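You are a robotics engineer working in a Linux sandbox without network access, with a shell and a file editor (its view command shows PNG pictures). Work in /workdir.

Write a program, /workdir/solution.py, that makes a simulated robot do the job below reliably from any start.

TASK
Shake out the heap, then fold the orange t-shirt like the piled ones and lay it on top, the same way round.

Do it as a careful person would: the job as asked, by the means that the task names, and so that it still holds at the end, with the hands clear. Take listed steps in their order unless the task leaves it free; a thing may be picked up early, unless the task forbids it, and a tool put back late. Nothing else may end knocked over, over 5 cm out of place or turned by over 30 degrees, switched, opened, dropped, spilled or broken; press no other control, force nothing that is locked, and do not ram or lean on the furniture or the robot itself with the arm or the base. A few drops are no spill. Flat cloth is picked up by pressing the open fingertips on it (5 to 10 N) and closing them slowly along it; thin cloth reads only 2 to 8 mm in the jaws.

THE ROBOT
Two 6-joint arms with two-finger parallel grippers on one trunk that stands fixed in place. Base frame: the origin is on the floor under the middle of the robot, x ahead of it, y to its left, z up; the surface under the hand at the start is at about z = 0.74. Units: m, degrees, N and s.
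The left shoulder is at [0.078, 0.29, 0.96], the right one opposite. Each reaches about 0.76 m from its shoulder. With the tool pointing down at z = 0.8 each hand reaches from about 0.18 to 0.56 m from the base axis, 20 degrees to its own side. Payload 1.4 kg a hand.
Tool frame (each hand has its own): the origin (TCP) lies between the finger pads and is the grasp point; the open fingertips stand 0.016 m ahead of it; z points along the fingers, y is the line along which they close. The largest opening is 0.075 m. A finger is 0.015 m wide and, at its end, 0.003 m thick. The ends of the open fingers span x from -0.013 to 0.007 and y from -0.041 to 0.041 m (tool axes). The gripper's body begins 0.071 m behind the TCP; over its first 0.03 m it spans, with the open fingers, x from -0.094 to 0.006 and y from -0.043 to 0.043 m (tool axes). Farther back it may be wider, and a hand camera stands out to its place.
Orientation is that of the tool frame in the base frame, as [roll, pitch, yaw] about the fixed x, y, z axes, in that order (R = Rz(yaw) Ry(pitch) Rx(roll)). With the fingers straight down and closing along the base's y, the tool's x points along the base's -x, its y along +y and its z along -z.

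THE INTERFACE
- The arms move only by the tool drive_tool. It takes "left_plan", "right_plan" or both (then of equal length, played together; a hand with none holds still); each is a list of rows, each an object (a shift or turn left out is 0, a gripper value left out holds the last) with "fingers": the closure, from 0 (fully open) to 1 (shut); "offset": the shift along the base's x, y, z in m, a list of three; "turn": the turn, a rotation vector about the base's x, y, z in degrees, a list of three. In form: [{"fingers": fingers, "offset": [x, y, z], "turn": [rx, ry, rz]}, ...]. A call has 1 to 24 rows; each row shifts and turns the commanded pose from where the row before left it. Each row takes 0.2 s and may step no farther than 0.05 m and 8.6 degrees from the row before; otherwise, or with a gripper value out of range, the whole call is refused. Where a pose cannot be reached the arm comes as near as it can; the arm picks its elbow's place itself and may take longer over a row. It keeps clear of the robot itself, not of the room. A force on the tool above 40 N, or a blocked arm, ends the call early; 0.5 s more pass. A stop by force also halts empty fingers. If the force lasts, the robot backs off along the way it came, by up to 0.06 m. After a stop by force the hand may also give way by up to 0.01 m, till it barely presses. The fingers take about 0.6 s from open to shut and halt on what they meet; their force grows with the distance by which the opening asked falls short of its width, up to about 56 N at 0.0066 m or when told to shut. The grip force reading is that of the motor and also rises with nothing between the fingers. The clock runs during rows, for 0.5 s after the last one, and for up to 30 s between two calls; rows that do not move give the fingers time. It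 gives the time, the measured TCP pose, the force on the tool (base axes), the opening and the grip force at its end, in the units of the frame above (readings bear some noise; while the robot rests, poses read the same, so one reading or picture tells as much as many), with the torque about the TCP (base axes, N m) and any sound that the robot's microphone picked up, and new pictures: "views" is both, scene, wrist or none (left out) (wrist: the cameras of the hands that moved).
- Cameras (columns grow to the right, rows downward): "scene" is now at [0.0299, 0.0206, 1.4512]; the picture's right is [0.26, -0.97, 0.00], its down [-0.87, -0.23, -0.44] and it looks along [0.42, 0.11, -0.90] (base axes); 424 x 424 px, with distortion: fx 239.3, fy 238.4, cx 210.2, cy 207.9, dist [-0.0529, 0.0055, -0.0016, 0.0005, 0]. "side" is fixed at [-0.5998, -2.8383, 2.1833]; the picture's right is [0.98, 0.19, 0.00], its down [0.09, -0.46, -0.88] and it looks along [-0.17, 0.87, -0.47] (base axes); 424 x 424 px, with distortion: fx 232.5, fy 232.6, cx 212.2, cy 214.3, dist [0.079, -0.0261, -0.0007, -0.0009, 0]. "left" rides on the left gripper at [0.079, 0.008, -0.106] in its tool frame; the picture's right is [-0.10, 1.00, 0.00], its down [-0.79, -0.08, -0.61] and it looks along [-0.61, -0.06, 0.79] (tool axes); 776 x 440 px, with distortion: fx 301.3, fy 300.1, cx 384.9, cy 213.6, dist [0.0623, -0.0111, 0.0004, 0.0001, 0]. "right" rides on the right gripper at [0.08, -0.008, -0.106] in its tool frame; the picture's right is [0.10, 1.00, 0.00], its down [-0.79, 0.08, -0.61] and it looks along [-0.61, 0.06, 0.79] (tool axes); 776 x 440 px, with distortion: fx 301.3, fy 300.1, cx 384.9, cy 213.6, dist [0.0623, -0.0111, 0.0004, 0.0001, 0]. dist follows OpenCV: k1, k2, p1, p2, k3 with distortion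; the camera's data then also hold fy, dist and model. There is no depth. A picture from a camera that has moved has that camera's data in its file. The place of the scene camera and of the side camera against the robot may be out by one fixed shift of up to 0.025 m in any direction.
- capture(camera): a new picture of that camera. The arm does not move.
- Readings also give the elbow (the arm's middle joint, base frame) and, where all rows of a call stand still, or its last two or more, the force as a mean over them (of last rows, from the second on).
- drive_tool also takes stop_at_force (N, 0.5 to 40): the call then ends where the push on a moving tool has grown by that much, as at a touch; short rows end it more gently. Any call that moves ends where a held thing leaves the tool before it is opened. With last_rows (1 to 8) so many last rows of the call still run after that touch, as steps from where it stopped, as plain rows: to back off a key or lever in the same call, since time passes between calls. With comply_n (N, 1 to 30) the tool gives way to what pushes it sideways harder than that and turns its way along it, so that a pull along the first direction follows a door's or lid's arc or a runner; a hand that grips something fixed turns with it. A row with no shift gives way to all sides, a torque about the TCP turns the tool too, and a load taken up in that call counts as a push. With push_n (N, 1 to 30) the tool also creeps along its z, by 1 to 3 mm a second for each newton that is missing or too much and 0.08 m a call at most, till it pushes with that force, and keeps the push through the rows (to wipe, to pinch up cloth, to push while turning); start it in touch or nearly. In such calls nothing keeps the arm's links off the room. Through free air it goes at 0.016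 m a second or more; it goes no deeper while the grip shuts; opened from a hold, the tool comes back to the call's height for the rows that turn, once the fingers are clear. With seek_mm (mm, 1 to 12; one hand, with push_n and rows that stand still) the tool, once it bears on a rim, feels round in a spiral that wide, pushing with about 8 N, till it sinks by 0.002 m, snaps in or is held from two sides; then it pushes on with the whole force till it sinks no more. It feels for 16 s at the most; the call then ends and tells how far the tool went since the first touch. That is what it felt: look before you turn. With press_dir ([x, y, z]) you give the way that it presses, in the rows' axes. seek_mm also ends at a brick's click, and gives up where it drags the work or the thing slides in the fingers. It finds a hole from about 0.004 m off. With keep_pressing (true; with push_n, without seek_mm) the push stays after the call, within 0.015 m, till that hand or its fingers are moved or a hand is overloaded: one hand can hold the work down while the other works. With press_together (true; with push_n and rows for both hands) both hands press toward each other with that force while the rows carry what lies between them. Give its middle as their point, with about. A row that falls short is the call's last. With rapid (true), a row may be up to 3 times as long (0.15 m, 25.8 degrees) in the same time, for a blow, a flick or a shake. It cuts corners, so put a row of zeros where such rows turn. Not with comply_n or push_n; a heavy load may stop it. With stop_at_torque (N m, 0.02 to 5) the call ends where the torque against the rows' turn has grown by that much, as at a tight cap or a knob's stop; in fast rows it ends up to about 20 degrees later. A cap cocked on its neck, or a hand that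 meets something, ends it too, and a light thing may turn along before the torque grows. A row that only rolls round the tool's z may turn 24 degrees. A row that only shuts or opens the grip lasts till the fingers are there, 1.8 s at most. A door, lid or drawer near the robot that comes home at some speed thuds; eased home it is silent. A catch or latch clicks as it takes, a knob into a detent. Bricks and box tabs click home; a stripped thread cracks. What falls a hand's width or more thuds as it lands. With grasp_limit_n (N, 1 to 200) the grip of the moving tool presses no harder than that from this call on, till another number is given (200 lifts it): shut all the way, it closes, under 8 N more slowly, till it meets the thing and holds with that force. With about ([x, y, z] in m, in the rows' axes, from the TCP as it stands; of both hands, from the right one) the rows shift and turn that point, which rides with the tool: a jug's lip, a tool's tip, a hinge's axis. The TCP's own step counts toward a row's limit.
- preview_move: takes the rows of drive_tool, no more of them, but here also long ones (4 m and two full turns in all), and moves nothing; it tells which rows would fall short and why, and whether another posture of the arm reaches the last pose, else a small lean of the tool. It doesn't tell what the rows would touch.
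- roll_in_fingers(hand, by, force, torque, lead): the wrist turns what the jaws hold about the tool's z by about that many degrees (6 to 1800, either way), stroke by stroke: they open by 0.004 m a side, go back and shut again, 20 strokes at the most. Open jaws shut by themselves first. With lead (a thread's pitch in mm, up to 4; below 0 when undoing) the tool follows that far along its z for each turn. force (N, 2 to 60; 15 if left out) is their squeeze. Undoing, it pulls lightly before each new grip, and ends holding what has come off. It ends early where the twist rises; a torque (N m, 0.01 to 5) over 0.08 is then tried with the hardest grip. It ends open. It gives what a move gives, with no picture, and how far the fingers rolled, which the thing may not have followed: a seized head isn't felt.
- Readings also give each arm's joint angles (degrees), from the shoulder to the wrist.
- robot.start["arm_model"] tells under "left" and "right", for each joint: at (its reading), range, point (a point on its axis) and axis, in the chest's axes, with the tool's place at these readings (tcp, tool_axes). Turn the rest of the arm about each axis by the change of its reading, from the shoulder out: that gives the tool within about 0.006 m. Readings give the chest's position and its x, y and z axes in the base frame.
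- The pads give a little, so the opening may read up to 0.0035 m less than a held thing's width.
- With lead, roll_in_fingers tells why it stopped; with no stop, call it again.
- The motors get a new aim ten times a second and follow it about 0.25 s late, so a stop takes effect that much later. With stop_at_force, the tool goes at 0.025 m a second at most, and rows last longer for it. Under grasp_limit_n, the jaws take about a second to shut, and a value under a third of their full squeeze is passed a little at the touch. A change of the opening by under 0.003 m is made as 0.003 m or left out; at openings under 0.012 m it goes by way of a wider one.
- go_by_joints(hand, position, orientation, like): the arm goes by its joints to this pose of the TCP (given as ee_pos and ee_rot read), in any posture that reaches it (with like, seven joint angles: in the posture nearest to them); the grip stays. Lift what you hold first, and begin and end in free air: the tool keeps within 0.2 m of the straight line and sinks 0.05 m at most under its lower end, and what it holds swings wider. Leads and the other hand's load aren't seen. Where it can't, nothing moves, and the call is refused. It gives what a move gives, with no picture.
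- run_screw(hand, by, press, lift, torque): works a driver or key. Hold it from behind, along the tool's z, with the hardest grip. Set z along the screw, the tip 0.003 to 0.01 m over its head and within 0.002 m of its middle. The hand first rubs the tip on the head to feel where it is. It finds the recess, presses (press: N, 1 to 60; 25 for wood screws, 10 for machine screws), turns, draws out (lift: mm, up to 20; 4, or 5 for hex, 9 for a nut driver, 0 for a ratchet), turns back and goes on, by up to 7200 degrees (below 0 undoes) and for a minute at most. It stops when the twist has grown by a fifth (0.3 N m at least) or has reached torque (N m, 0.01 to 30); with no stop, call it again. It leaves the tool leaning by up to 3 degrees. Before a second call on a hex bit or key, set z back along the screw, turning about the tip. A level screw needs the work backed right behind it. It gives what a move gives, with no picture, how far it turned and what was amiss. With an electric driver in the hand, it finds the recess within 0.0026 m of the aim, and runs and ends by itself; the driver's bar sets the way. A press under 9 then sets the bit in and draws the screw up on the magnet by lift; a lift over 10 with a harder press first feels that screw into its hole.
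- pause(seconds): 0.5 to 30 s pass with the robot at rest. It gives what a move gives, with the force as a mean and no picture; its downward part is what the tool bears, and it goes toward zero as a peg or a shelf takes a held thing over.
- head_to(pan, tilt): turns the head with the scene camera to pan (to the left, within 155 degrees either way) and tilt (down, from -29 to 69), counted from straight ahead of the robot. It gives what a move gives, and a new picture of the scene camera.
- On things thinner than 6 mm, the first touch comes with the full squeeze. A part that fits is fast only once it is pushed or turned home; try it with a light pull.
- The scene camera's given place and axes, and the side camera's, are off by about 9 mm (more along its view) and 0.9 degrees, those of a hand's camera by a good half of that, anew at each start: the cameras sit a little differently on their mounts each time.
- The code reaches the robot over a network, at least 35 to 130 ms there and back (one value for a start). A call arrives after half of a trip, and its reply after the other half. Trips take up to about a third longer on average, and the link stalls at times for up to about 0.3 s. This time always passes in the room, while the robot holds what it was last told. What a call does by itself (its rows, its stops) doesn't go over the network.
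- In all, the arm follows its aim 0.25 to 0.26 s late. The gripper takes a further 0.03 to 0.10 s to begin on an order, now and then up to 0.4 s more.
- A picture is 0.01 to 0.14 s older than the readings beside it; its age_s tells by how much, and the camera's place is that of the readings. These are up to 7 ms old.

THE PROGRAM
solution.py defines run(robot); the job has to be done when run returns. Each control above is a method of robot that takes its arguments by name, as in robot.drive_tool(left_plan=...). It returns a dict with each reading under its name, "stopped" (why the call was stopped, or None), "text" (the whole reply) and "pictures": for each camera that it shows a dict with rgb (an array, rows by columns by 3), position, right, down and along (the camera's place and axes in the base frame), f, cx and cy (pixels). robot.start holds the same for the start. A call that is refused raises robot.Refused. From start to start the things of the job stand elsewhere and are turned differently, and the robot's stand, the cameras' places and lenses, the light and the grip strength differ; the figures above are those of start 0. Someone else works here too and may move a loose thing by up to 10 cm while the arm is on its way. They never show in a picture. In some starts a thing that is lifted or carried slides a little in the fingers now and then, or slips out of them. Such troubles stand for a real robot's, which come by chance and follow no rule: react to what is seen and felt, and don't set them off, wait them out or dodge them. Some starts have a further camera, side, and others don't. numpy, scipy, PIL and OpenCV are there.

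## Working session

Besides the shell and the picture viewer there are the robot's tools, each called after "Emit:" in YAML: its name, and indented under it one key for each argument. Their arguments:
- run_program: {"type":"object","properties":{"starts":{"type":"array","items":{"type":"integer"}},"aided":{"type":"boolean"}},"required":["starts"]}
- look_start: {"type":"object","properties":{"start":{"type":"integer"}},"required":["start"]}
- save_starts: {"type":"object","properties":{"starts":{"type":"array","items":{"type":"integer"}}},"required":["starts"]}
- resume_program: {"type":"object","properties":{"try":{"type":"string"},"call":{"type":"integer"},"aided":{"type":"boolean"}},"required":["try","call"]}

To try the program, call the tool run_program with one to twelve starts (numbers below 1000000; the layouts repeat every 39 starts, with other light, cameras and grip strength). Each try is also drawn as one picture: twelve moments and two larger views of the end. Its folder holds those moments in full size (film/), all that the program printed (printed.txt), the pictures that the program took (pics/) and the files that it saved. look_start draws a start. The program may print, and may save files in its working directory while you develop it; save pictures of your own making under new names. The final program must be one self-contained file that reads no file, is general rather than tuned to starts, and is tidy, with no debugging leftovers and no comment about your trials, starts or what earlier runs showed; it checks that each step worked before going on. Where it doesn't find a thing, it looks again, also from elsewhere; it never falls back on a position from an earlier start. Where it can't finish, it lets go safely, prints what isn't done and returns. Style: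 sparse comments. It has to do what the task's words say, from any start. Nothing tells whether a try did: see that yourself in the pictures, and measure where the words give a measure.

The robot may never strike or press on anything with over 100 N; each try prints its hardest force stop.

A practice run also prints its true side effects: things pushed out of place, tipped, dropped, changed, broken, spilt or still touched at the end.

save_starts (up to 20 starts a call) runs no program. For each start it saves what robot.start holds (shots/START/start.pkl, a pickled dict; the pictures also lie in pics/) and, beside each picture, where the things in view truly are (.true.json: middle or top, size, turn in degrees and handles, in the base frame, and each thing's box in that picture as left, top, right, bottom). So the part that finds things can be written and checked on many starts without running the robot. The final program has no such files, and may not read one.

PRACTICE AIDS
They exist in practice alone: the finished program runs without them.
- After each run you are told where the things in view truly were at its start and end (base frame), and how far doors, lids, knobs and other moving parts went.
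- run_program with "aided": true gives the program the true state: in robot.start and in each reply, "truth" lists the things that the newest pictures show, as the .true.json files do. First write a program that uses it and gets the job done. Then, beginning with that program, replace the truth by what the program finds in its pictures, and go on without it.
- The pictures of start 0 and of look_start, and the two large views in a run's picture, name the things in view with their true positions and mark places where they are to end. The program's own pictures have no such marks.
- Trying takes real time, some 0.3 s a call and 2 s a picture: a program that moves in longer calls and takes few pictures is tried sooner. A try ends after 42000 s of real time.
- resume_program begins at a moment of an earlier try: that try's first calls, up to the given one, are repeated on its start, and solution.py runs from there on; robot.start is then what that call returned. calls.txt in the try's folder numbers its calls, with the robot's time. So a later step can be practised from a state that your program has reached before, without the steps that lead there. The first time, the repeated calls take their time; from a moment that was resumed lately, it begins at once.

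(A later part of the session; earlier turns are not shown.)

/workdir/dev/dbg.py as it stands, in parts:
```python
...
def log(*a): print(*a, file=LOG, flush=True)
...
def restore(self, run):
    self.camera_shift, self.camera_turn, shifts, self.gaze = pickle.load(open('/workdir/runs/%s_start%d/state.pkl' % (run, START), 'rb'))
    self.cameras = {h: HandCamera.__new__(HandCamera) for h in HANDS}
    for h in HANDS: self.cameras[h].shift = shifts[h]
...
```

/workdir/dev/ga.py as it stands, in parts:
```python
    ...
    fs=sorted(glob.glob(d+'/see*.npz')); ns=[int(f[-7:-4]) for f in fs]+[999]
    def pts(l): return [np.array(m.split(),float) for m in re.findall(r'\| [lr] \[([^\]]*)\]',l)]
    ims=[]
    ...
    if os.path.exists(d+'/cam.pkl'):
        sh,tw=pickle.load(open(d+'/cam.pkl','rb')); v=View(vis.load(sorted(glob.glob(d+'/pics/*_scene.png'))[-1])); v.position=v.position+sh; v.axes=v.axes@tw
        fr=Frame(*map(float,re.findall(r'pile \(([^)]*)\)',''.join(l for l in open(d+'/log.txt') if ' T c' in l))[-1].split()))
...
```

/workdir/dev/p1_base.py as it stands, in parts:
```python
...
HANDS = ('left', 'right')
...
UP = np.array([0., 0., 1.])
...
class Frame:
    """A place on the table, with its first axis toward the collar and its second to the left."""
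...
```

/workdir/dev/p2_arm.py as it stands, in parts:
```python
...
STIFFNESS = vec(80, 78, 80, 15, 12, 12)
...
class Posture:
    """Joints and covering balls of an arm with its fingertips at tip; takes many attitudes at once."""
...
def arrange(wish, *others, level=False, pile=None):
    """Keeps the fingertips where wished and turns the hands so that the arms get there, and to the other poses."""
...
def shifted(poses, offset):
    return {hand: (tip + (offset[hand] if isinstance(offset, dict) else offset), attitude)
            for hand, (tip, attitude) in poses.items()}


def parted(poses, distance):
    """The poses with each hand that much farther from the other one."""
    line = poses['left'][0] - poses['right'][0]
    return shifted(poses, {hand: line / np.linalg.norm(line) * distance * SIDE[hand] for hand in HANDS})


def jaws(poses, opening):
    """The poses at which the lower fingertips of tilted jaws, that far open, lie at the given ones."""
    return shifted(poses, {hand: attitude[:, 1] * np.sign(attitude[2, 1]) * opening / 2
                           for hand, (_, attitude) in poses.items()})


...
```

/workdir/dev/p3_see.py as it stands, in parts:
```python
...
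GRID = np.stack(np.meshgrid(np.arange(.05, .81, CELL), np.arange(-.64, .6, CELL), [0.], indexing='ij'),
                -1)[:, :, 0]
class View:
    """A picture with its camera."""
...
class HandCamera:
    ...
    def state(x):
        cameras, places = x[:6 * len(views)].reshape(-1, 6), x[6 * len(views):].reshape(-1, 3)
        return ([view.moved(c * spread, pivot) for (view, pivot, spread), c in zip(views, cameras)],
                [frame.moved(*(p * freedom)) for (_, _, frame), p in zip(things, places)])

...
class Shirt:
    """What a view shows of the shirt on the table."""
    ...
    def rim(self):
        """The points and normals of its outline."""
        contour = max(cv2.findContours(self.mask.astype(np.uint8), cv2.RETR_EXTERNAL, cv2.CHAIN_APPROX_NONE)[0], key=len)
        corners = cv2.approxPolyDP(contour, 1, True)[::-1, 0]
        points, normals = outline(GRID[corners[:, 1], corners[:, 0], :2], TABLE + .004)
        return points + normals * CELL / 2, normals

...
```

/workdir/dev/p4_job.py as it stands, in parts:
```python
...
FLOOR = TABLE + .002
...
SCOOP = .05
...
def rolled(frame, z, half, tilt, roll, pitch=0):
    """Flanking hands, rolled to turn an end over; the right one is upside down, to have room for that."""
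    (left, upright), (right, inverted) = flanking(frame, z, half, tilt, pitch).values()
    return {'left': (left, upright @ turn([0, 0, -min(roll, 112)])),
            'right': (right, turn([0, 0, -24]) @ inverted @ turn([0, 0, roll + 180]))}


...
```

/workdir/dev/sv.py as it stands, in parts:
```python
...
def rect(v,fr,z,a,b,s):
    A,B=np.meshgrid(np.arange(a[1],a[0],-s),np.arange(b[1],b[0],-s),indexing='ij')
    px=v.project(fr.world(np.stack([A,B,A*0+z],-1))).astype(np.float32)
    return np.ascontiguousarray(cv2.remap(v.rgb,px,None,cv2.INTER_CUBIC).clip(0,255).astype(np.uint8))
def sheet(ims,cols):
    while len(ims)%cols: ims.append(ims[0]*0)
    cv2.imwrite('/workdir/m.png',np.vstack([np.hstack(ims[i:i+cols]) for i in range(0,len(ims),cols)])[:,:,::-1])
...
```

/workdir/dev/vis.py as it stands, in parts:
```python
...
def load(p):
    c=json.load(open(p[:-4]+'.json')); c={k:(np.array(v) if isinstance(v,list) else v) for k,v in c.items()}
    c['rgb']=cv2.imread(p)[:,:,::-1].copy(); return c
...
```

View /workdir/m.png

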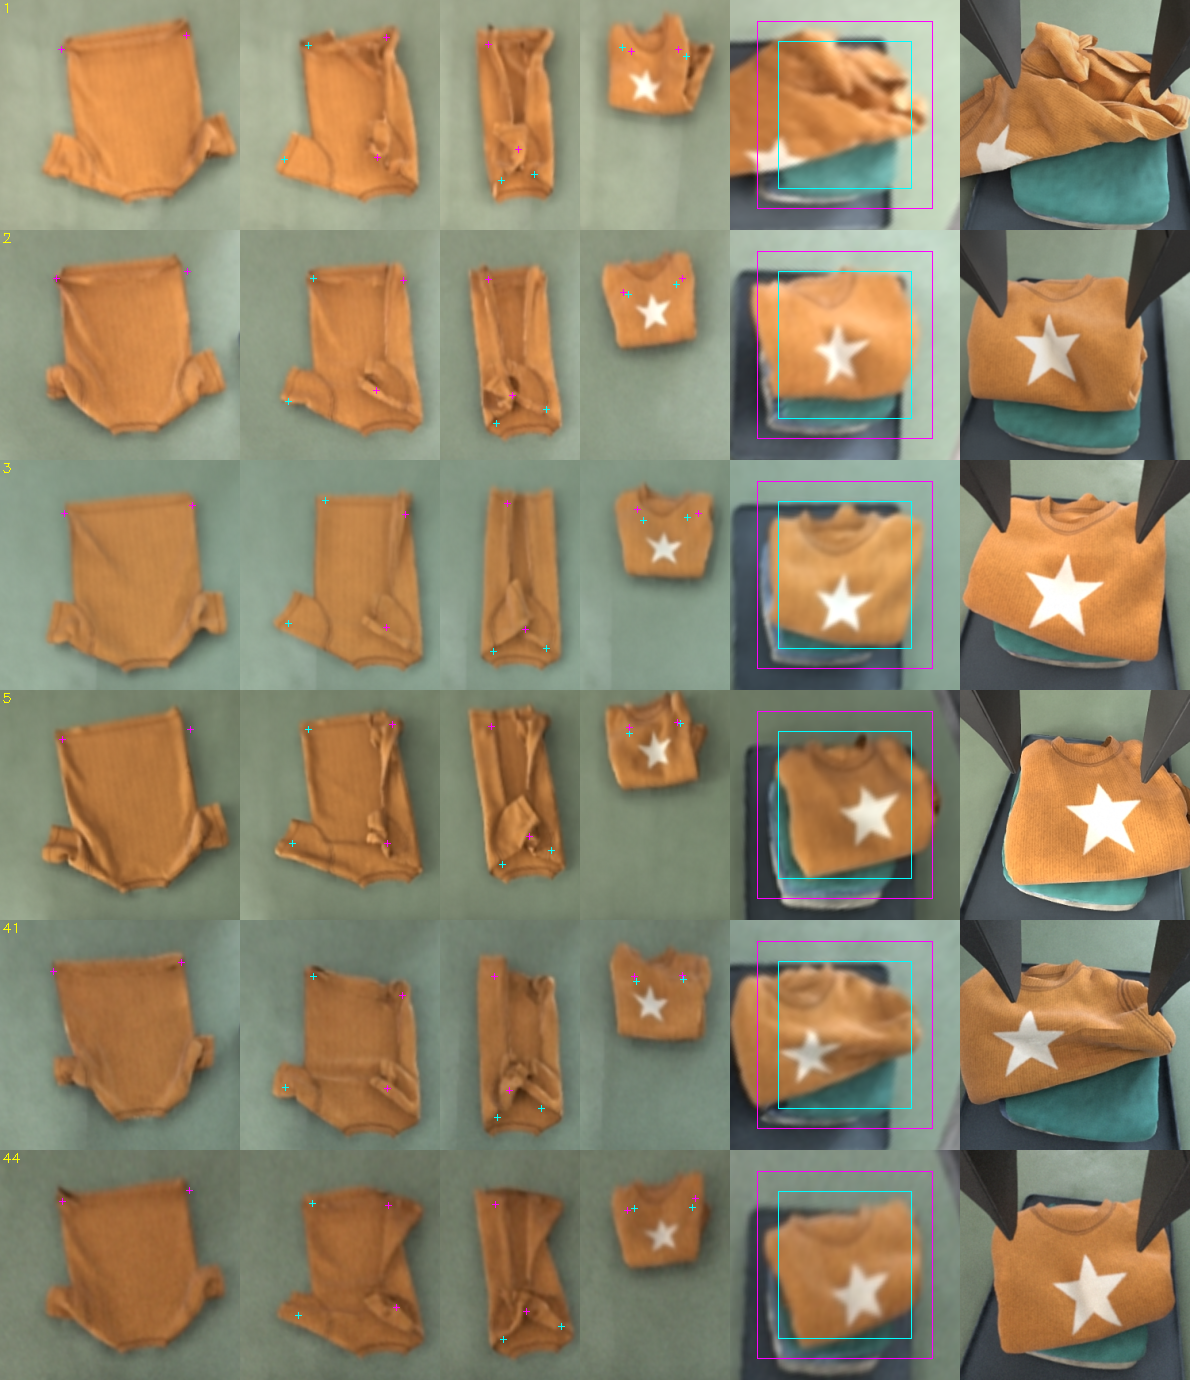

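```bash
cd /workdir && python3 dev/ga.py runs/042_start{7,8,9,12,46,49}; for s in 7 9 46; do echo == $s; tail -n 12 runs/042_start$s/log.txt | cut -c1-230; done
```

```text
== 7
056 fold_side>let_go             t=150/1053 | l [0.633 0.091 0.839] e[ -2   3 -15] F[ 0 -1 -3] g0.0300 | r [0.356 0.061 0.874] e[ 3  3 -1] F[ 3  2 -4] g0.0298
057 look>park>travel             t=155/1055 | l [0.254 0.524 0.956] e[ 4  4 -4] F[4 3 2] g0.0300 | r [ 0.201 -0.573  0.982] e[1 7 2] F[-1  2 -2] g0.0298
058 look                         t=0/1056
      T c [0.489, 0.068, 0.748] top 0.781 open 0.53 neck [0.331, 0.079, 0.742] own [[0.662, 0.085, 0.75], [0.658, 0.029, 0.755], [0.418, 0.1, 0.754], [0.443, 0.072, 0.771]] pile (0.385 -0.342 16.0) corners [[0.334, 0.002, 0.748], 
    see: pile (0.380 -0.342 16.3) area 0.0519 box (0.485 0.064 -3.0) 0.330 x 0.148 | pile err [-5.  1.] 0.3
       wish {'left': [0.354, 0.142], 'right': [0.354, 0.004]}
059 fold_over>clasp>set_down>set_down>travel t=161/1060 | l [0.361 0.186 0.873] e[ 3  5 -1] F[-2 -1  2] g0.0300 | r [ 0.376 -0.043  0.867] e[ 2  2 -2] F[3 2 0] g0.0298
060 fold_over>clasp>set_down>set_down>travel t=162/1060 | l [0.357 0.172 0.872] e[3 5 0] F[-3  0  1] g0.0300 | r [ 0.355 -0.019  0.868] e[ 1  2 -1] F[ 4  3 -1] g0.0298
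061 fold_over>clasp>set_down>set_down t=163/1061 | l [0.358 0.148 0.793] e[5 6 1] F[-1  1  3] g0.0500 | r [0.355 0.008 0.796] e[1 4 6] F[ 1 -2  4] g0.0498
062 fold_over>clasp>set_down>set_down>press t=166/1064 | l [0.356 0.148 0.759] e[4 2 6] F[0 1 0] g0.0500 | r [0.351 0.003 0.772] e[ 8 10 28] F[-1  0 -2] g0.0498
   !! ["stopped in row 11 (right hand): the force on the tool changed by as much as was asked; the commanded pose now lies on the row's line, as far along as the tool got"]
      T c [0.489, 0.068, 0.748] top 0.781 open 0.53 neck [0.331, 0.079, 0.742] own [[0.662, 0.085, 0.75], [0.658, 0.029, 0.755], [0.418, 0.1, 0.754], [0.443, 0.072, 0.771]] pile (0.385 -0.342 16.0) corners [[0.334, 0.002, 0.748], 
== 9
056 fold_side>let_go             t=155/1039 | l [0.618 0.108 0.763] e[-4 -3  1] F[-1  1  0] g0.0297 | r [0.389 0.057 0.773] e[ 6  7 11] F[0 1 2] g0.0304
057 fold_side>let_go             t=156/1058 | l [0.621 0.109 0.849] e[-2  0 -8] F[ 2 -1 -2] g0.0297 | r [0.339 0.035 0.855] e[-1 -2 -6] F[ 1  0 -1] g0.0304
058 look>park>travel             t=160/1061 | l [0.253 0.521 0.961] e[3 1 1] F[3 3 1] g0.0297 | r [ 0.198 -0.581  0.978] e[-2 -1 -2] F[-2  4 -3] g0.0304
059 look                         t=0/1061
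      T c [0.47, 0.055, 0.748] top 0.781 open 0.51 neck [0.312, 0.042, 0.742] own [[0.631, 0.079, 0.756], [0.645, 0.055, 0.765], [0.409, 0.061, 0.754], [0.429, 0.021, 0.776]] pile (0.389 -0.307 -14.0) corners [[0.298, 0.088, 0.744
    see: pile (0.387 -0.307 -13.8) area 0.0501 box (0.474 0.055 7.5) 0.337 x 0.144 | pile err [-2. -1.] 0.2
       wish {'left': [0.329, 0.108], 'right': [0.359, -0.033]}
060 fold_over>clasp>set_down>set_down>travel t=166/1065 | l [0.328 0.135 0.877] e[4 2 4] F[-1  2  2] g0.0297 | r [ 0.366 -0.058  0.862] e[ 2 -2 -4] F[ 4  3 -1] g0.0304
061 fold_over>clasp>set_down>set_down t=168/1066 | l [0.331 0.108 0.799] e[2 0 6] F[0 1 2] g0.0495 | r [ 0.357 -0.033  0.786] e[-2  0 -1] F[-3 -2  2] g0.0504
062 fold_over>clasp>set_down>set_down>press t=170/1069 | l [0.326 0.111 0.764] e[-1 -2 11] F[ 3  1 -1] g0.0495 | r [ 0.355 -0.034  0.773] e[ 6  8 29] F[ 0 -1  3] g0.0504
   !! ["stopped in row 10 (right hand): the force on the tool changed by as much as was asked; the commanded pose now lies on the row's line, as far along as the tool got"]
      T c [0.47, 0.055, 0.748] top 0.781 open 0.51 neck [0.312, 0.042, 0.742] own [[0.631, 0.079, 0.756], [0.645, 0.055, 0.765], [0.409, 0.061, 0.754], [0.429, 0.021, 0.776]] pile (0.389 -0.307 -14.0) corners [[0.298, 0.088, 0.744
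== 46
058 fold_side>let_go             t=156/1269 | l [0.612 0.1   0.844] e[ -3   1 -14] F[-3  1 -3] g0.0298 | r [0.339 0.058 0.856] e[-1  0 -5] F[ 3  2 -2] g0.0300
059 look>park>travel             t=160/1272 | l [0.252 0.521 0.96 ] e[2 1 0] F[ 0 -1 -1] g0.0298 | r [ 0.199 -0.58   0.98 ] e[-1  0  0] F[ 0  1 -1] g0.0300
060 look                         t=0/1272
      T c [0.457, 0.061, 0.748] top 0.78 open 0.49 neck [0.301, 0.074, 0.742] own [[0.631, 0.082, 0.757], [0.613, 0.078, 0.755], [0.389, 0.03, 0.751], [0.421, 0.058, 0.78]] pile (0.385 -0.342 16.0) corners [[0.289, 0.12, 0.746], [
    see: pile (0.388 -0.344 17.3) area 0.0475 box (0.460 0.062 6.2) 0.335 x 0.137 | pile err [ 3. -3.] 1.3
       wish {'left': [0.316, 0.121], 'right': [0.342, -0.025]}
061 fold_over>clasp>set_down>set_down>travel t=166/1277 | l [0.323 0.162 0.873] e[3 3 1] F[1 2 1] g0.0298 | r [ 0.364 -0.073  0.861] e[-1  0 -6] F[ 2  2 -1] g0.0300
062 fold_over>clasp>set_down>set_down>travel t=167/1277 | l [0.314 0.148 0.873] e[3 2 0] F[2 2 2] g0.0298 | r [ 0.347 -0.05   0.861] e[ 0 -1 -5] F[ 3  1 -1] g0.0300
063 fold_over>clasp>set_down>set_down t=168/1278 | l [0.319 0.123 0.796] e[3 2 4] F[0 2 3] g0.0500 | r [ 0.343 -0.021  0.79 ] e[1 4 3] F[ 0 -1  2] g0.0502
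064 fold_over>clasp>set_down>set_down>press t=171/1288 | l [0.316 0.124 0.76 ] e[ 2 -1  6] F[ 1  0 -1] g0.0500 | r [ 0.338 -0.029  0.766] e[ 6  6 23] F[-2 -1  0] g0.0502
   !! ["stopped in row 11 (right hand): the force on the tool changed by as much as was asked; the commanded pose now lies on the row's line, as far along as the tool got"]
      T c [0.457, 0.061, 0.748] top 0.78 open 0.49 neck [0.301, 0.074, 0.742] own [[0.631, 0.082, 0.757], [0.613, 0.078, 0.755], [0.389, 0.03, 0.751], [0.421, 0.058, 0.78]] pile (0.385 -0.342 16.0) corners [[0.289, 0.12, 0.746], [
```

View /workdir/m.png

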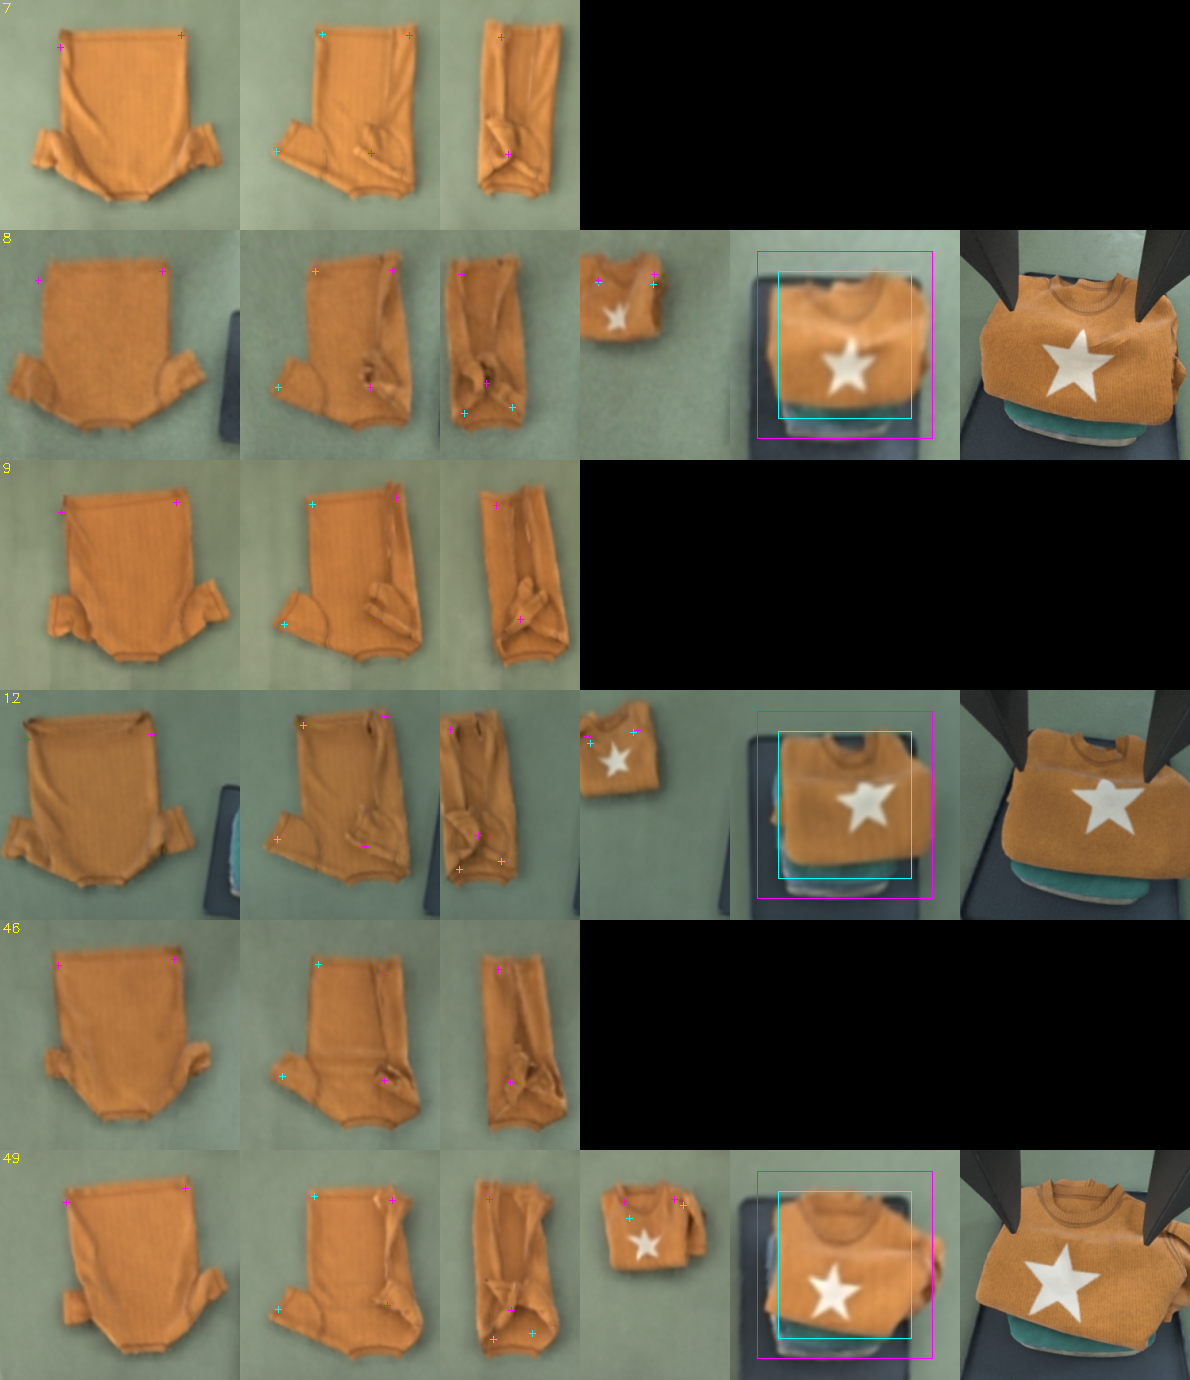

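```bash
cd /workdir && cat dev/mp.py dev/sv.py; for s in 1 49 5; do grep -n "fold_over" runs/042_start$s/log.txt | cut -c1-200; ls runs/042_start$s/pics | tail -30 | grep png | tr '\n' ' '; done; cat runs/042_start1/calls.txt | tail -30 | cut -c1-150
```

```text
# mp.py cols scale files... : montage of pictures
import sys,cv2,numpy as np
cols,s=int(sys.argv[1]),float(sys.argv[2]); ims=[]
for f in sys.argv[3:]:
    a=cv2.imread(f)
    a=a[20:340,130:650] if a.shape[1]==776 else cv2.resize(a[100:292,60:372],(520,320),interpolation=cv2.INTER_CUBIC) if a.shape[1]==424 else cv2.resize(a,(520,320))
    a=cv2.resize(a,None,fx=s,fy=s,interpolation=cv2.INTER_AREA)
    cv2.putText(a,f.split('start')[-1].replace('/pics/',':')[:-4],(2,14),0,.5,(0,255,255),1); ims.append(a)
while len(ims)%cols: ims.append(ims[0]*0)
cv2.imwrite('/workdir/m.png',np.vstack([np.hstack(ims[i:i+cols]) for i in range(0,len(ims),cols)]))
# sv.py mode idx cols dirs : calibrated top views; mode t (table) or p (pile)
import sys,glob,re
exec(''.join(open(f'/workdir/dev/{n}.py').read() for n in('p1_base','p2_arm','p3_see')))
def load(f):
    d=np.load(f); v=View.__new__(View)
    for k in d: setattr(v,k,d[k])
    v.rgb=v.rgb.astype(np.float32)+3; return v
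def rect(v,fr,z,a,b,s):
    A,B=np.meshgrid(np.arange(a[1],a[0],-s),np.arange(b[1],b[0],-s),indexing='ij')
    px=v.project(fr.world(np.stack([A,B,A*0+z],-1))).astype(np.float32)
    return np.ascontiguousarray(cv2.remap(v.rgb,px,None,cv2.INTER_CUBIC).clip(0,255).astype(np.uint8))
def sheet(ims,cols):
    while len(ims)%cols: ims.append(ims[0]*0)
    cv2.imwrite('/workdir/m.png',np.vstack([np.hstack(ims[i:i+cols]) for i in range(0,len(ims),cols)])[:,:,::-1])
if __name__=='__main__':
    mode=sys.argv[1]; idx=eval(sys.argv[2]+','); ims=[]
    for d in sys.argv[4:]:
        fs=sorted(glob.glob(d+'/see*.npz'))
        for i in idx:
            f=fs[min(i,len(fs)-1)]; v=load(f)
            im=rect(v,Frame(0,0,0),.746,(.2,.7),(-.16,.38),.0015)
            cv2.putText(im,d.split('start')[-1]+':'+f[-7:-4],(2,12),0,.45,(255,255,0),1); ims.append(im)
    sheet(ims,int(sys.argv[3]))
97:052 fold_over>clasp>set_down>set_down>travel t=143/1011 | l [0.341 0.145 0.875] e[1 2 2] F[0 2 1] g0.0300 | r [ 0.369 -0.032  0.865] e[ 1 -4 -5] F[ 4  3 -2] g0.0300
98:053 fold_over>clasp>set_down>set_down t=144/1012 | l [0.347 0.12  0.796] e[3 1 4] F[0 1 3] g0.0502 | r [ 0.362 -0.007  0.789] e[-1 -4  0] F[-2 -2  3] g0.0502
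99:054 fold_over>clasp>set_down>set_down>press t=147/1015 | l [0.344 0.123 0.767] e[ 2 -1 14] F[-3  2  8] g0.0498 | r [ 0.357 -0.014  0.753] e[ 3 -1 10] F[-6 -6 11] g0.0498
101:055 fold_over>clasp>set_down>set_down>press t=149/1018 | l [0.344 0.123 0.767] e[ 2 -1 14] F[-3  2  8] g0.0498 | r [ 0.357 -0.014  0.753] e[ 4 -1 16] F[-11 -10  22] g0.0498
103:056 fold_over>clasp>set_down>set_down>press t=150/1020 | l [0.344 0.123 0.767] e[ 2 -1 14] F[-3  2  8] g0.0498 | r [ 0.357 -0.014  0.753] e[ 4 -1 16] F[-11 -10  22] g0.0498
105:057 fold_over>clasp>set_down>set_down>press t=151/1021 | l [0.344 0.123 0.767] e[ 2 -1 14] F[-3  2  8] g0.0498 | r [ 0.357 -0.014  0.753] e[ 4 -1 16] F[-11 -10  21] g0.0498
109:058 fold_over>clasp>set_down>set_down t=152/1022 | l [0.34  0.121 0.778] e[-6  2 -6] F[ 0  1 -4] g0.0502 | r [0.371 0.005 0.77 ] e[ 0 -3  0] F[-1 -1  2] g0.0502
110:059 fold_over>clasp>set_down>set_down>press t=155/1025 | l [0.342 0.123 0.767] e[-1  0 11] F[-3  2  7] g0.0498 | r [ 0.367 -0.     0.753] e[ 7  3 18] F[-9 -8 18] g0.0498
112:060 fold_over>clasp>set_down>set_down>press t=156/1027 | l [0.342 0.123 0.767] e[-1  0 11] F[-3  1  6] g0.0498 | r [ 0.367 -0.     0.753] e[ 7  3 17] F[-9 -8 16] g0.0498
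114:061 fold_over>clasp>set_down>set_down>press t=157/1029 | l [0.342 0.123 0.767] e[-1  0 11] F[-3  1  7] g0.0498 | r [ 0.367 -0.     0.753] e[ 7  2 17] F[-9 -7 15] g0.0498
116:062 fold_over>clasp>set_down>set_down>press t=158/1031 | l [0.342 0.123 0.767] e[-1  0 11] F[-3  1  7] g0.0498 | r [ 0.367 -0.     0.753] e[ 7  2 17] F[-8 -8 15] g0.0498
120:063 fold_over>clasp>scoop        t=160/1031 | l [0.344 0.121 0.769] e[-2  2  2] F[-2  0  2] g0.0502 | r [0.366 0.001 0.754] e[-4 -7  1] F[-9 -8 12] g0.0502
121:064 fold_over>clasp>scoop        t=161/1042 | l [0.346 0.103 0.769] e[-3 15  5] F[0 0 0] g0.0502 | r [0.367 0.001 0.755] e[  1 -39  -1] F[-1  0  1] g0.0502
123:065 fold_over>clasp>scoop        t=162/1050 | l [0.344 0.106 0.77 ] e[-2 -1 -4] F[ 3 -1 -3] g0.0502 | r [ 0.367 -0.001  0.755] e[-1  2 -4] F[ 1  1 -3] g0.0502
124:066 fold_over>clasp>scoop        t=164/1079 | l [0.348 0.089 0.77 ] e[-1  2  3] F[0 3 0] g0.0502 | r [0.368 0.039 0.76 ] e[1 0 3] F[-1 -2  2] g0.0502
125:067 fold_over>clasp>scoop        t=166/1109 | l [0.349 0.098 0.753] e[ 0 -1  5] F[0 0 2] g0.0046 | r [0.361 0.032 0.745] e[2 4 4] F[-1  0  1] g0.0046
126:068 fold_over>carry              t=172/1200 | l [0.607 0.127 0.781] e[ 0 -4  8] F[-9 -1  3] g0.0042 | r [0.61  0.034 0.772] e[-3  4  5] F[-11  -3   2] g0.0042
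128:069 fold_over>unclasp            t=173/1224 | l [0.597 0.127 0.772] e[ 0 -2 -2] F[ 0 -1  0] g0.0300 | r [0.607 0.036 0.768] e[-1  0 -4] F[ 8  3 -3] g0.0300
129:070 fold_over>unclasp            t=174/1249 | l [0.589 0.167 0.778] e[-3 -1 -9] F[ 6  1 -2] g0.0300 | r [ 0.612 -0.001  0.775] e[ 0  2 -9] F[ 5  2 -3] g0.0300
130:071 fold_over>unclasp            t=176/1272 | l [0.588 0.176 0.875] e[ -3  -2 -12] F[ 1  0 -2] g0.0300 | r [ 0.612 -0.012  0.869] e[ -1   1 -15] F[ 5  2 -2] g0.0300
088_left.png 088_right.png 088_scene.png 093_scene.png 096_left.png 096_right.png 101_left.png 101_right.png 102_left.png 102_right.png 104_left.png 104_right.png 110_right.png 111_right.png 112_scene.png 108:060 fold_over>clasp>set_down>set_down>travel t=162/1100 | l [0.331 0.177 0.872] e[ 2  1 -1] F[3 2 0] g0.0296 | r [ 0.369 -0.06   0.867] e[ 1 -3  0] F[ 3  2 -1] g0.0296
109:061 fold_over>clasp>set_down>set_down>travel t=162/1100 | l [0.324 0.162 0.871] e[ 1  0 -2] F[-5 -1  2] g0.0296 | r [ 0.352 -0.034  0.867] e[ 4 -1  1] F[ 4  3 -1] g0.0296
110:062 fold_over>clasp>set_down>set_down t=164/1101 | l [0.33  0.137 0.793] e[4 0 1] F[0 1 2] g0.0495 | r [ 0.346 -0.01   0.791] e[ 1 -3  5] F[-1 -1  2] g0.0503
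111:063 fold_over>clasp>set_down>set_down>press t=167/1107 | l [0.325 0.141 0.761] e[ 1 -1  7] F[-2  0  6] g0.0495 | r [ 0.339 -0.016  0.76 ] e[ 4  1 17] F[-8 -8 18] g0.0503
113:064 fold_over>clasp>set_down>set_down>press t=168/1109 | l [0.325 0.141 0.761] e[ 1 -1  8] F[-2  1  6] g0.0495 | r [ 0.34  -0.017  0.76 ] e[ 4  1 14] F[-6 -6 13] g0.0503
115:065 fold_over>clasp>set_down>set_down>press t=169/1111 | l [0.325 0.141 0.761] e[ 1 -1  8] F[-2  1  5] g0.0495 | r [ 0.34  -0.017  0.76 ] e[ 4  1 14] F[-6 -6 14] g0.0503
117:066 fold_over>clasp>set_down>set_down>press t=170/1113 | l [0.325 0.141 0.761] e[ 1 -1  8] F[-2  1  5] g0.0495 | r [ 0.34  -0.017  0.76 ] e[ 4  1 14] F[-6 -6 13] g0.0503
121:067 fold_over>clasp>set_down>set_down t=172/1120 | l [0.327 0.137 0.775] e[ 0  3 -3] F[0 2 0] g0.0495 | r [0.352 0.009 0.782] e[ 1 -2  5] F[2 0 1] g0.0503
122:068 fold_over>clasp>set_down>set_down>press t=174/1130 | l [0.328 0.137 0.761] e[ 4 -1 10] F[-1  3  7] g0.0495 | r [0.346 0.005 0.76 ] e[ 5  5 16] F[-3 -4 10] g0.0503
126:069 fold_over>clasp>scoop        t=175/1131 | l [0.327 0.136 0.762] e[1 2 1] F[-2  0  2] g0.0495 | r [0.347 0.006 0.761] e[-4 -5  1] F[-3 -4  4] g0.0503
127:070 fold_over>clasp>scoop        t=177/1148 | l [0.332 0.107 0.764] e[2 4 1] F[0 0 0] g0.0495 | r [0.349 0.007 0.761] e[  2 -36   1] F[0 2 2] g0.0503
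129:071 fold_over>clasp>scoop        t=178/1158 | l [0.33  0.11  0.764] e[-1 -1 -4] F[ 2 -1 -2] g0.0495 | r [0.347 0.004 0.76 ] e[-3  1 -5] F[ 1  2 -1] g0.0503
130:072 fold_over>clasp>scoop        t=180/1181 | l [0.331 0.106 0.764] e[0 4 0] F[ 1 -1  0] g0.0495 | r [0.346 0.004 0.759] e[ -1 -39  -2] F[1 0 2] g0.0503
132:073 fold_over>clasp>scoop        t=181/1189 | l [0.329 0.108 0.767] e[-1 -2 -2] F[ 1 -1 -2] g0.0495 | r [0.346 0.002 0.76 ] e[-1  2 -3] F[ 1  2 -2] g0.0503
133:074 fold_over>clasp>scoop        t=184/1217 | l [0.332 0.102 0.768] e[1 0 2] F[1 1 0] g0.0495 | r [0.347 0.041 0.764] e[ 0 -2  1] F[-2 -3  1] g0.0503
134:075 fold_over>clasp>scoop        t=186/1239 | l [0.33  0.113 0.749] e[ 1 -1  3] F[-2 -1  2] g0.0039 | r [0.343 0.036 0.754] e[2 8 6] F[ 0 -1  2] g0.0027
135:076 fold_over>carry              t=191/1310 | l [0.606 0.141 0.776] e[ 1 -5  9] F[2 1 0] g0.0039 | r [0.61  0.041 0.778] e[-3  7  5] F[ 2  1 -1] g0.0023
137:077 fold_over>unclasp            t=192/1325 | l [0.595 0.142 0.764] e[-1 -2 -4] F[6 1 0] g0.0304 | r [0.607 0.042 0.775] e[-1  2 -3] F[ 3  1 -1] g0.0304
138:078 fold_over>unclasp            t=194/1343 | l [0.587 0.179 0.766] e[-4 -4 -9] F[-3 -2 -1] g0.0304 | r [0.612 0.005 0.784] e[-1  4 -9] F[ 9  2 -3] g0.0304
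139:079 fold_over>unclasp            t=195/1358 | l [0.586 0.19  0.866] e[-3 -3 -9] F[ 3  0 -3] g0.0304 | r [ 0.611 -0.006  0.879] e[ -3   3 -16] F[ 1  0 -2] g0.0304
096_left.png 096_right.png 096_scene.png 101_scene.png 104_left.png 104_right.png 109_left.png 109_right.png 110_left.png 110_right.png 111_left.png 111_right.png 117_right.png 118_right.png 120_scene.png 101:057 fold_over>clasp>set_down>set_down>travel t=149/926 | l [0.352 0.148 0.871] e[ 4  2 -2] F[-1  0  1] g0.0300 | r [ 0.391 -0.052  0.866] e[ 1 -4 -3] F[3 1 0] g0.0300
102:058 fold_over>clasp>set_down>set_down t=150/927 | l [0.358 0.122 0.794] e[4 1 2] F[0 2 3] g0.0500 | r [ 0.385 -0.029  0.79 ] e[-1 -5  1] F[-2 -3  3] g0.0498
103:059 fold_over>clasp>set_down>set_down>press t=154/930 | l [0.354 0.124 0.76 ] e[ 4 -1  7] F[-3  2  7] g0.0498 | r [ 0.377 -0.035  0.75 ] e[ 2 -1  7] F[-2 -3  8] g0.0498
107:060 fold_over>clasp>set_down>set_down t=155/931 | l [0.356 0.12  0.774] e[ 2  2 -3] F[ 2  1 -2] g0.0500 | r [ 0.397 -0.025  0.77 ] e[-1 -2  3] F[-3  0  3] g0.0498
108:061 fold_over>clasp>set_down>set_down>press t=157/940 | l [0.354 0.121 0.76 ] e[ 4 -1 11] F[-3  3  8] g0.0497 | r [ 0.393 -0.03   0.75 ] e[ 5  2 17] F[-7 -5 14] g0.0496
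110:062 fold_over>clasp>set_down>set_down>press t=158/941 | l [0.354 0.121 0.76 ] e[ 4 -1 11] F[-2  4  8] g0.0497 | r [ 0.393 -0.03   0.75 ] e[ 5  2 17] F[-8 -5 14] g0.0496
112:063 fold_over>clasp>set_down>set_down>press t=160/943 | l [0.354 0.121 0.76 ] e[ 4 -1 11] F[-3  3  8] g0.0497 | r [ 0.393 -0.03   0.75 ] e[ 5  2 17] F[-7 -5 14] g0.0496
114:064 fold_over>clasp>set_down>set_down>press t=161/945 | l [0.354 0.121 0.76 ] e[ 4 -1 11] F[-3  4  8] g0.0497 | r [ 0.393 -0.03   0.75 ] e[ 6  2 17] F[-8 -5 14] g0.0496
118:065 fold_over>clasp>scoop        t=162/948 | l [0.354 0.119 0.761] e[1 1 1] F[-3 -1  3] g0.0500 | r [ 0.399 -0.025  0.755] e[ 0 -2  5] F[-2 -1  4] g0.0498
119:066 fold_over>clasp>scoop        t=164/964 | l [0.362 0.09  0.76 ] e[2 4 1] F[-3  2  4] g0.0500 | r [0.393 0.006 0.755] e[ 2 -2  4] F[-1 -1  1] g0.0498
120:067 fold_over>clasp>scoop        t=166/991 | l [0.361 0.096 0.742] e[ 2 -1 -1] F[-2 -2  3] g0.0031 | r [ 0.389 -0.002  0.744] e[4 2 7] F[0 1 0] g0.0046
121:068 fold_over>carry              t=171/1092 | l [0.635 0.132 0.777] e[  6 -14  12] F[ 1 -2  0] g0.0029 | r [0.644 0.035 0.772] e[-8 19 13] F[-9 -2  4] g0.0043
123:069 fold_over>unclasp            t=172/1113 | l [0.64  0.145 0.769] e[ 2 -2  2] F[-8  1  1] g0.0297 | r [0.651 0.024 0.768] e[ 3 -1  6] F[-7 -2  2] g0.0297
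124:070 fold_over>unclasp            t=174/1136 | l [0.636 0.184 0.769] e[  0  -3 -11] F[ 4 -1 -2] g0.0297 | r [ 0.649 -0.017  0.763] e[ -2  -2 -10] F[ 9  4 -2] g0.0297
125:071 fold_over>unclasp            t=176/1139 | l [0.634 0.196 0.865] e[ -1  -1 -15] F[-1  0 -2] g0.0297 | r [ 0.65  -0.027  0.859] e[ -2  -2 -14] F[-8 -2 -1] g0.0297
087_scene.png 092_scene.png 095_left.png 095_right.png 098_left.png 098_right.png 102_left.png 102_right.png 104_left.png 104_right.png 105_left.png 105_right.png 111_right.png 112_right.png 114_scene.png 60 156.1 s drive_tool
61 157.3 s drive_tool
62 158.5 s drive_tool
63 159.5 s drive_tool
64 161.2 s drive_tool
65 162.0 s drive_tool
66 164.4 s drive_tool
67 166.3 s drive_tool
68 171.6 s drive_tool
69 172.8 s drive_tool
70 174.4 s drive_tool
71 176.1 s drive_tool
72 180.3 s drive_tool
73 180.4 s capture
74 185.0 s drive_tool
75 186.3 s drive_tool
76 189.5 s drive_tool
77 190.5 s drive_tool
78 193.4 s drive_tool
79 195.4 s drive_tool
80 198.1 s drive_tool
81 202.9 s drive_tool
82 206.1 s drive_tool
83 207.8 s drive_tool
84 209.4 s drive_tool
85 211.2 s drive_tool
86 216.0 s drive_tool
87 218.4 s drive_tool
88 220.6 s drive_tool
89 224.4 s drive_tool
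```

```bash
cd /workdir && R=runs/042_start; python3 dev/mp.py 3 .75 ${R}1/pics/088_{left,scene,right}.png ${R}49/pics/096_{left,scene,right}.png ${R}5/pics/087_{left,scene,right}.png; ls ${R}3/pics ${R}41/pics | grep png | tr '\n' ' '
```

```text
000_left.png 000_right.png 000_scene.png 000_side.png 002_scene.png 003_left.png 003_right.png 014_scene.png 018_left.png 018_right.png 020_left.png 020_right.png 023_left.png 023_right.png 036_scene.png 048_scene.png 052_left.png 052_right.png 055_left.png 055_right.png 058_left.png 058_right.png 061_scene.png 066_scene.png 070_left.png 070_right.png 072_left.png 072_right.png 075_scene.png 079_scene.png 084_left.png 084_right.png 088_left.png 088_right.png 088_scene.png 093_scene.png 096_left.png 096_right.png 099_left.png 099_right.png 103_left.png 103_right.png 105_left.png 105_right.png 106_left.png 106_right.png 112_right.png 113_right.png 114_scene.png 000_left.png 000_right.png 000_scene.png 000_side.png 002_scene.png 003_left.png 003_right.png 008_left.png 008_right.png 011_left.png 011_right.png 024_scene.png 034_scene.png 038_left.png 038_right.png 041_left.png 041_right.png 043_left.png 043_right.png 046_scene.png 051_scene.png 055_left.png 055_right.png 058_left.png 058_right.png 060_left.png 060_right.png 063_scene.png 068_scene.png 072_left.png 072_right.png 074_left.png 074_right.png 075_left.png 075_right.png 077_left.png 077_right.png 078_left.png 078_right.png 082_left.png 082_right.png 082_scene.png 088_scene.png 091_left.png 091_right.png 094_left.png 094_right.png 099_left.png 099_right.png 100_left.png 100_right.png 101_left.png 101_right.png 107_right.png 108_right.png 110_scene.png 
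```

View /workdir/m.png

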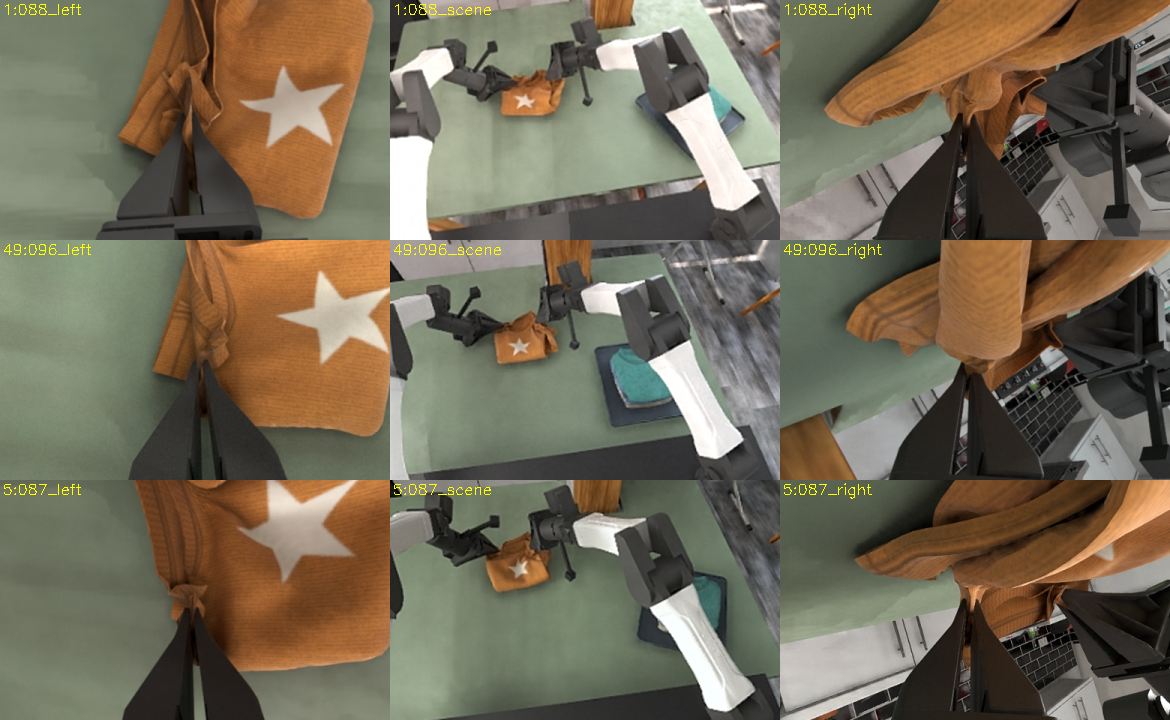

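```bash
cd /workdir && cat > /tmp/a.py <<'E'
import sys,re,glob,json
exec(''.join(open(f'/workdir/dev/{n}.py').read() for n in('p1_base','p2_arm','p3_see','p4_job')))
np.set_printoptions(precision=3,suppress=True,linewidth=200)
pile=Frame(.385,-.342,16)
for grip in (Frame(.354,.073,-3),Frame(.344,.04,7.5),Frame(.38,.1,0)):
    wish=rolled(grip,FLOOR,.075,54,0)
    f=arrange(jaws(shifted(parted(wish,-.032),UP*.005),.02),jaws(wish,SCOOP),jaws(shifted(wish,UP*.03),SCOOP),pile=pile)
    for h in HANDS:
        tip=wish[h][0]+UP*.02; a=Posture(h,tip,f[h][1]); hi=np.array(a.hinges); lev=np.cross(hi,tip-np.array(a.pivots)); C=lev.T@(lev/STIFFNESS[:,None]); K=np.linalg.inv(C)
        print(h,'z',f[h][1][:,2],'y',f[h][1][:,1],'j',a.joints.round(),'give3N mm',(C@(-3*UP)*1e3).round(1),'F for 16mm down',(K@(UP*.016)).round(1))
E
python3 /tmp/a.py; grep " T c" runs/042_start3/log.txt | tail -1; python3 - <<'E'
import json,glob
print(open(sorted(glob.glob('/workdir/shots/3/pics/*scene.true.json'))[0]).read()[:2500])
E
```

```text
left z [-0.042 -0.808 -0.588] y [ 0.031  0.587 -0.809] j [ -1.  45. 113.  25. -54.   3.] give3N mm [-1.8  4.3 -9.6] F for 16mm down [-1.4  5.3  7.6]
right z [ 0.321  0.63  -0.707] y [-0.321 -0.63  -0.707] j [  47.   31.  146.  -41.   12. -102.] give3N mm [ -9.9 -10.2 -15.8] F for 16mm down [-12.9 -12.8  19.4]
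left z [ 0.106 -0.802 -0.588] y [-0.077  0.583 -0.809] j [ -6.  37. 134.  -9. -52. -23.] give3N mm [-2.3  4.1 -9.1] F for 16mm down [-2.2  8.1  9.5]
right z [ 0.262  0.526 -0.809] y [-0.361 -0.724 -0.588] j [  43.   25.  144.  -23.   12. -107.] give3N mm [-10.3  -9.4 -13.2] F for 16mm down [-13.4 -11.9  22.7]
left z [ 0.    -0.809 -0.588] y [ 0.     0.588 -0.809] j [  4.  47. 108.  30. -54.   6.] give3N mm [-2.2  4.1 -9.8] F for 16mm down [-1.7  4.6  7.2]
right z [ 0.329  0.739 -0.588] y [-0.239 -0.537 -0.809] j [  43.   40.  141.  -53.   18. -104.] give3N mm [ -9.7 -10.  -19.2] F for 16mm down [-10.8 -12.   14.2]
      T c [0.322, -0.298, 0.821] top 0.846 open 0.28 neck [0.399, -0.299, 0.819] own [[0.391, -0.335, 0.814], [0.367, -0.325, 0.822], [0.355, -0.317, 0.821], [0.34, -0.249, 0.815]] pile (0.327 -0.293 -3.0) corners [[0.244, -0.362, 0.819], [0.375, -0.387, 0.836], [0.402, -0.217, 0.818], [0.275, -0.206, 0.822]]
{"time_s": 0.0, "things": [{"name": "orange baby t-shirt", "centre": [0.411, 0.136, 0.742], "corners": [[0.212, 0.029, 0.744], [0.468, -0.084, 0.743], [0.528, 0.33, 0.743], [0.251, 0.295, 0.742]], "top_z": 0.749, "own_corners": [[0.251, 0.295, 0.742], [0.212, 0.029, 0.744], [0.468, -0.084, 0.743], [0.528, 0.33, 0.743]], "lies_open": 1.0, "neck": [0.571, 0.112, 0.742], "box": [156, 157, 272, 263]}, {"name": "folded teal t-shirt", "centre": [0.327, -0.293, 0.794], "size": [0.163, 0.178, 0.02], "yaw": -93.0, "tilt": 0, "foot_top_z": [0.784, 0.804], "box": [326, 223, 383, 291]}, {"name": "folded blue t-shirt", "centre": [0.33, -0.294, 0.774], "size": [0.163, 0.178, 0.02], "yaw": -92.0, "tilt": 0, "foot_top_z": [0.762, 0.786], "box": [321, 227, 370, 291]}, {"name": "folded cream t-shirt", "centre": [0.327, -0.298, 0.754], "size": [0.163, 0.178, 0.02], "yaw": -93.0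, "tilt": 0, "foot_top_z": [0.742, 0.766], "box": [320, 232, 369, 294]}, {"name": "clothes tray", "centre": [0.328, -0.293, 0.746], "size": [0.23, 0.26, 0.012], "yaw": -93.0, "tilt": 0, "foot_top_z": [0.74, 0.752], "box": [298, 210, 387, 316]}]}
```

```bash
cd /workdir && cat dev/vis.py | head -30; cat > dev/fo.py <<'E'
# fo.py dirs : strip, end of the fold-over carry, packet
import sys,glob,re,pickle,os,json
sys.path.insert(0,'/workdir/dev'); from sv import *
import vis
rows=[]
for d in sys.argv[1:]:
    L=[l for l in open(d+'/log.txt') if re.match(r'\d\d\d ',l)]
    c=[l for l in L if 'fold_over>carry' in l]
    if not c: continue
    sh,tw,_,_=pickle.load(open(d+'/state.pkl','rb')); n=int(c[-1][:3])
    f=[f for f in sorted(glob.glob(d+'/pics/*_scene.png')) if os.path.exists(f.replace('scene','left')) and '000_' not in f][-1]
    v=View(vis.load(f)); v.position=v.position+sh; v.axes=v.axes@tw
    fs=sorted(glob.glob(d+'/see*.npz')); a=load([f for f in fs if int(f[-7:-4])<n][-1]); b=load([f for f in fs if int(f[-7:-4])>n][0])
    S=Shirt(a); y0=GRID[S.mask][:,1].mean(); xr=(.44,.72); yr=(y0-.15,y0+.15); s=.001
    P=[np.array(m.split(),float) for m in re.findall(r'\| [lr] \[([^\]]*)\]',c[-1])]
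    ims=[]
    for w in (v,b):
        im=rect(w,Frame(0,0,0),.775,xr,yr,s)[:280,:300].copy()
        for p in S.rim()[0]:
            p=a.position+(p-a.position)*(.775-a.position[2])/(p[2]-a.position[2]); cv2.circle(im,(int((yr[1]-p[1])/s),int((xr[1]-p[0])/s)),1,(0,0,255),-1)
        for p in P: cv2.drawMarker(im,(int((yr[1]-p[1])/s),int((xr[1]-p[0])/s)),(0,255,255),0,9,1)
        ims.append(im)
    r=np.ascontiguousarray(np.hstack(ims)); cv2.putText(r,d.split('start')[-1],(2,12),0,.45,(255,255,0),1); rows.append(r)
sheet(rows,2)
E
python3 dev/fo.py runs/042_start{1,2,3,5,8,12,41,44}
```

```text
import numpy as np, cv2, json
def load(p):
    c=json.load(open(p[:-4]+'.json')); c={k:(np.array(v) if isinstance(v,list) else v) for k,v in c.items()}
    c['rgb']=cv2.imread(p)[:,:,::-1].copy(); return c
def project(c,P):
    d=np.asarray(P,float)-c['position']; z=d@c['along']; x=d@c['right']/z; y=d@c['down']/z
    k1,k2,p1,p2,k3=c['dist']; r=x*x+y*y; g=1+k1*r+k2*r*r
    u=c['f']*(x*g+2*p1*x*y+p2*(r+2*x*x))+c['cx']; v=c['fy']*(y*g+p1*(r+2*y*y)+2*p2*x*y)+c['cy']
    bad=(z<=0)|(r>3.2)
    return np.stack([np.where(bad,-9,u),np.where(bad,-9,v)],-1)
def top(c,z=.743,x=(.12,.75),y=(-.6,.45),s=.001):
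    X,Y=np.meshgrid(np.arange(x[1],x[0],-s),np.arange(y[1],y[0],-s),indexing='ij')
    uv=project(c,np.stack([X,Y,np.full_like(X,z)],-1)).astype(np.float32)
    return cv2.remap(c['rgb'],uv[...,0],uv[...,1],cv2.INTER_CUBIC)
def grid(im,x,y,s):
    im=im.copy()
    for v in np.arange(np.ceil(x[0]*20)/20,x[1],.05):
        r=int(round((x[1]-v)/s)); im[r:r+1,::4]=255; cv2.putText(im,'%.2f'%v,(2,r-2),0,.35,(255,255,0),1)
    for v in np.arange(np.ceil(y[0]*20)/20,y[1],.05):
        r=int(round((y[1]-v)/s)); im[::4,r:r+1]=255; cv2.putText(im,'%.2f'%v,(r+2,10),0,.35,(255,255,0),1)
    return im
if __name__=='__main__':
    import sys
    x=(.12,.72);y=(-.55,.4);s=.001
    ims=[grid(top(load(f),.745,x,y,s),x,y,s) for f in sys.argv[1:]]
    if len(ims)%2 and len(ims)>1: ims.append(ims[0]*0)
    out=ims[0] if len(ims)==1 else np.vstack([np.hstack(ims[i:i+2]) for i in range(0,len(ims),2)])
    cv2.imwrite('/workdir/m.png',out[:,:,::-1])
```

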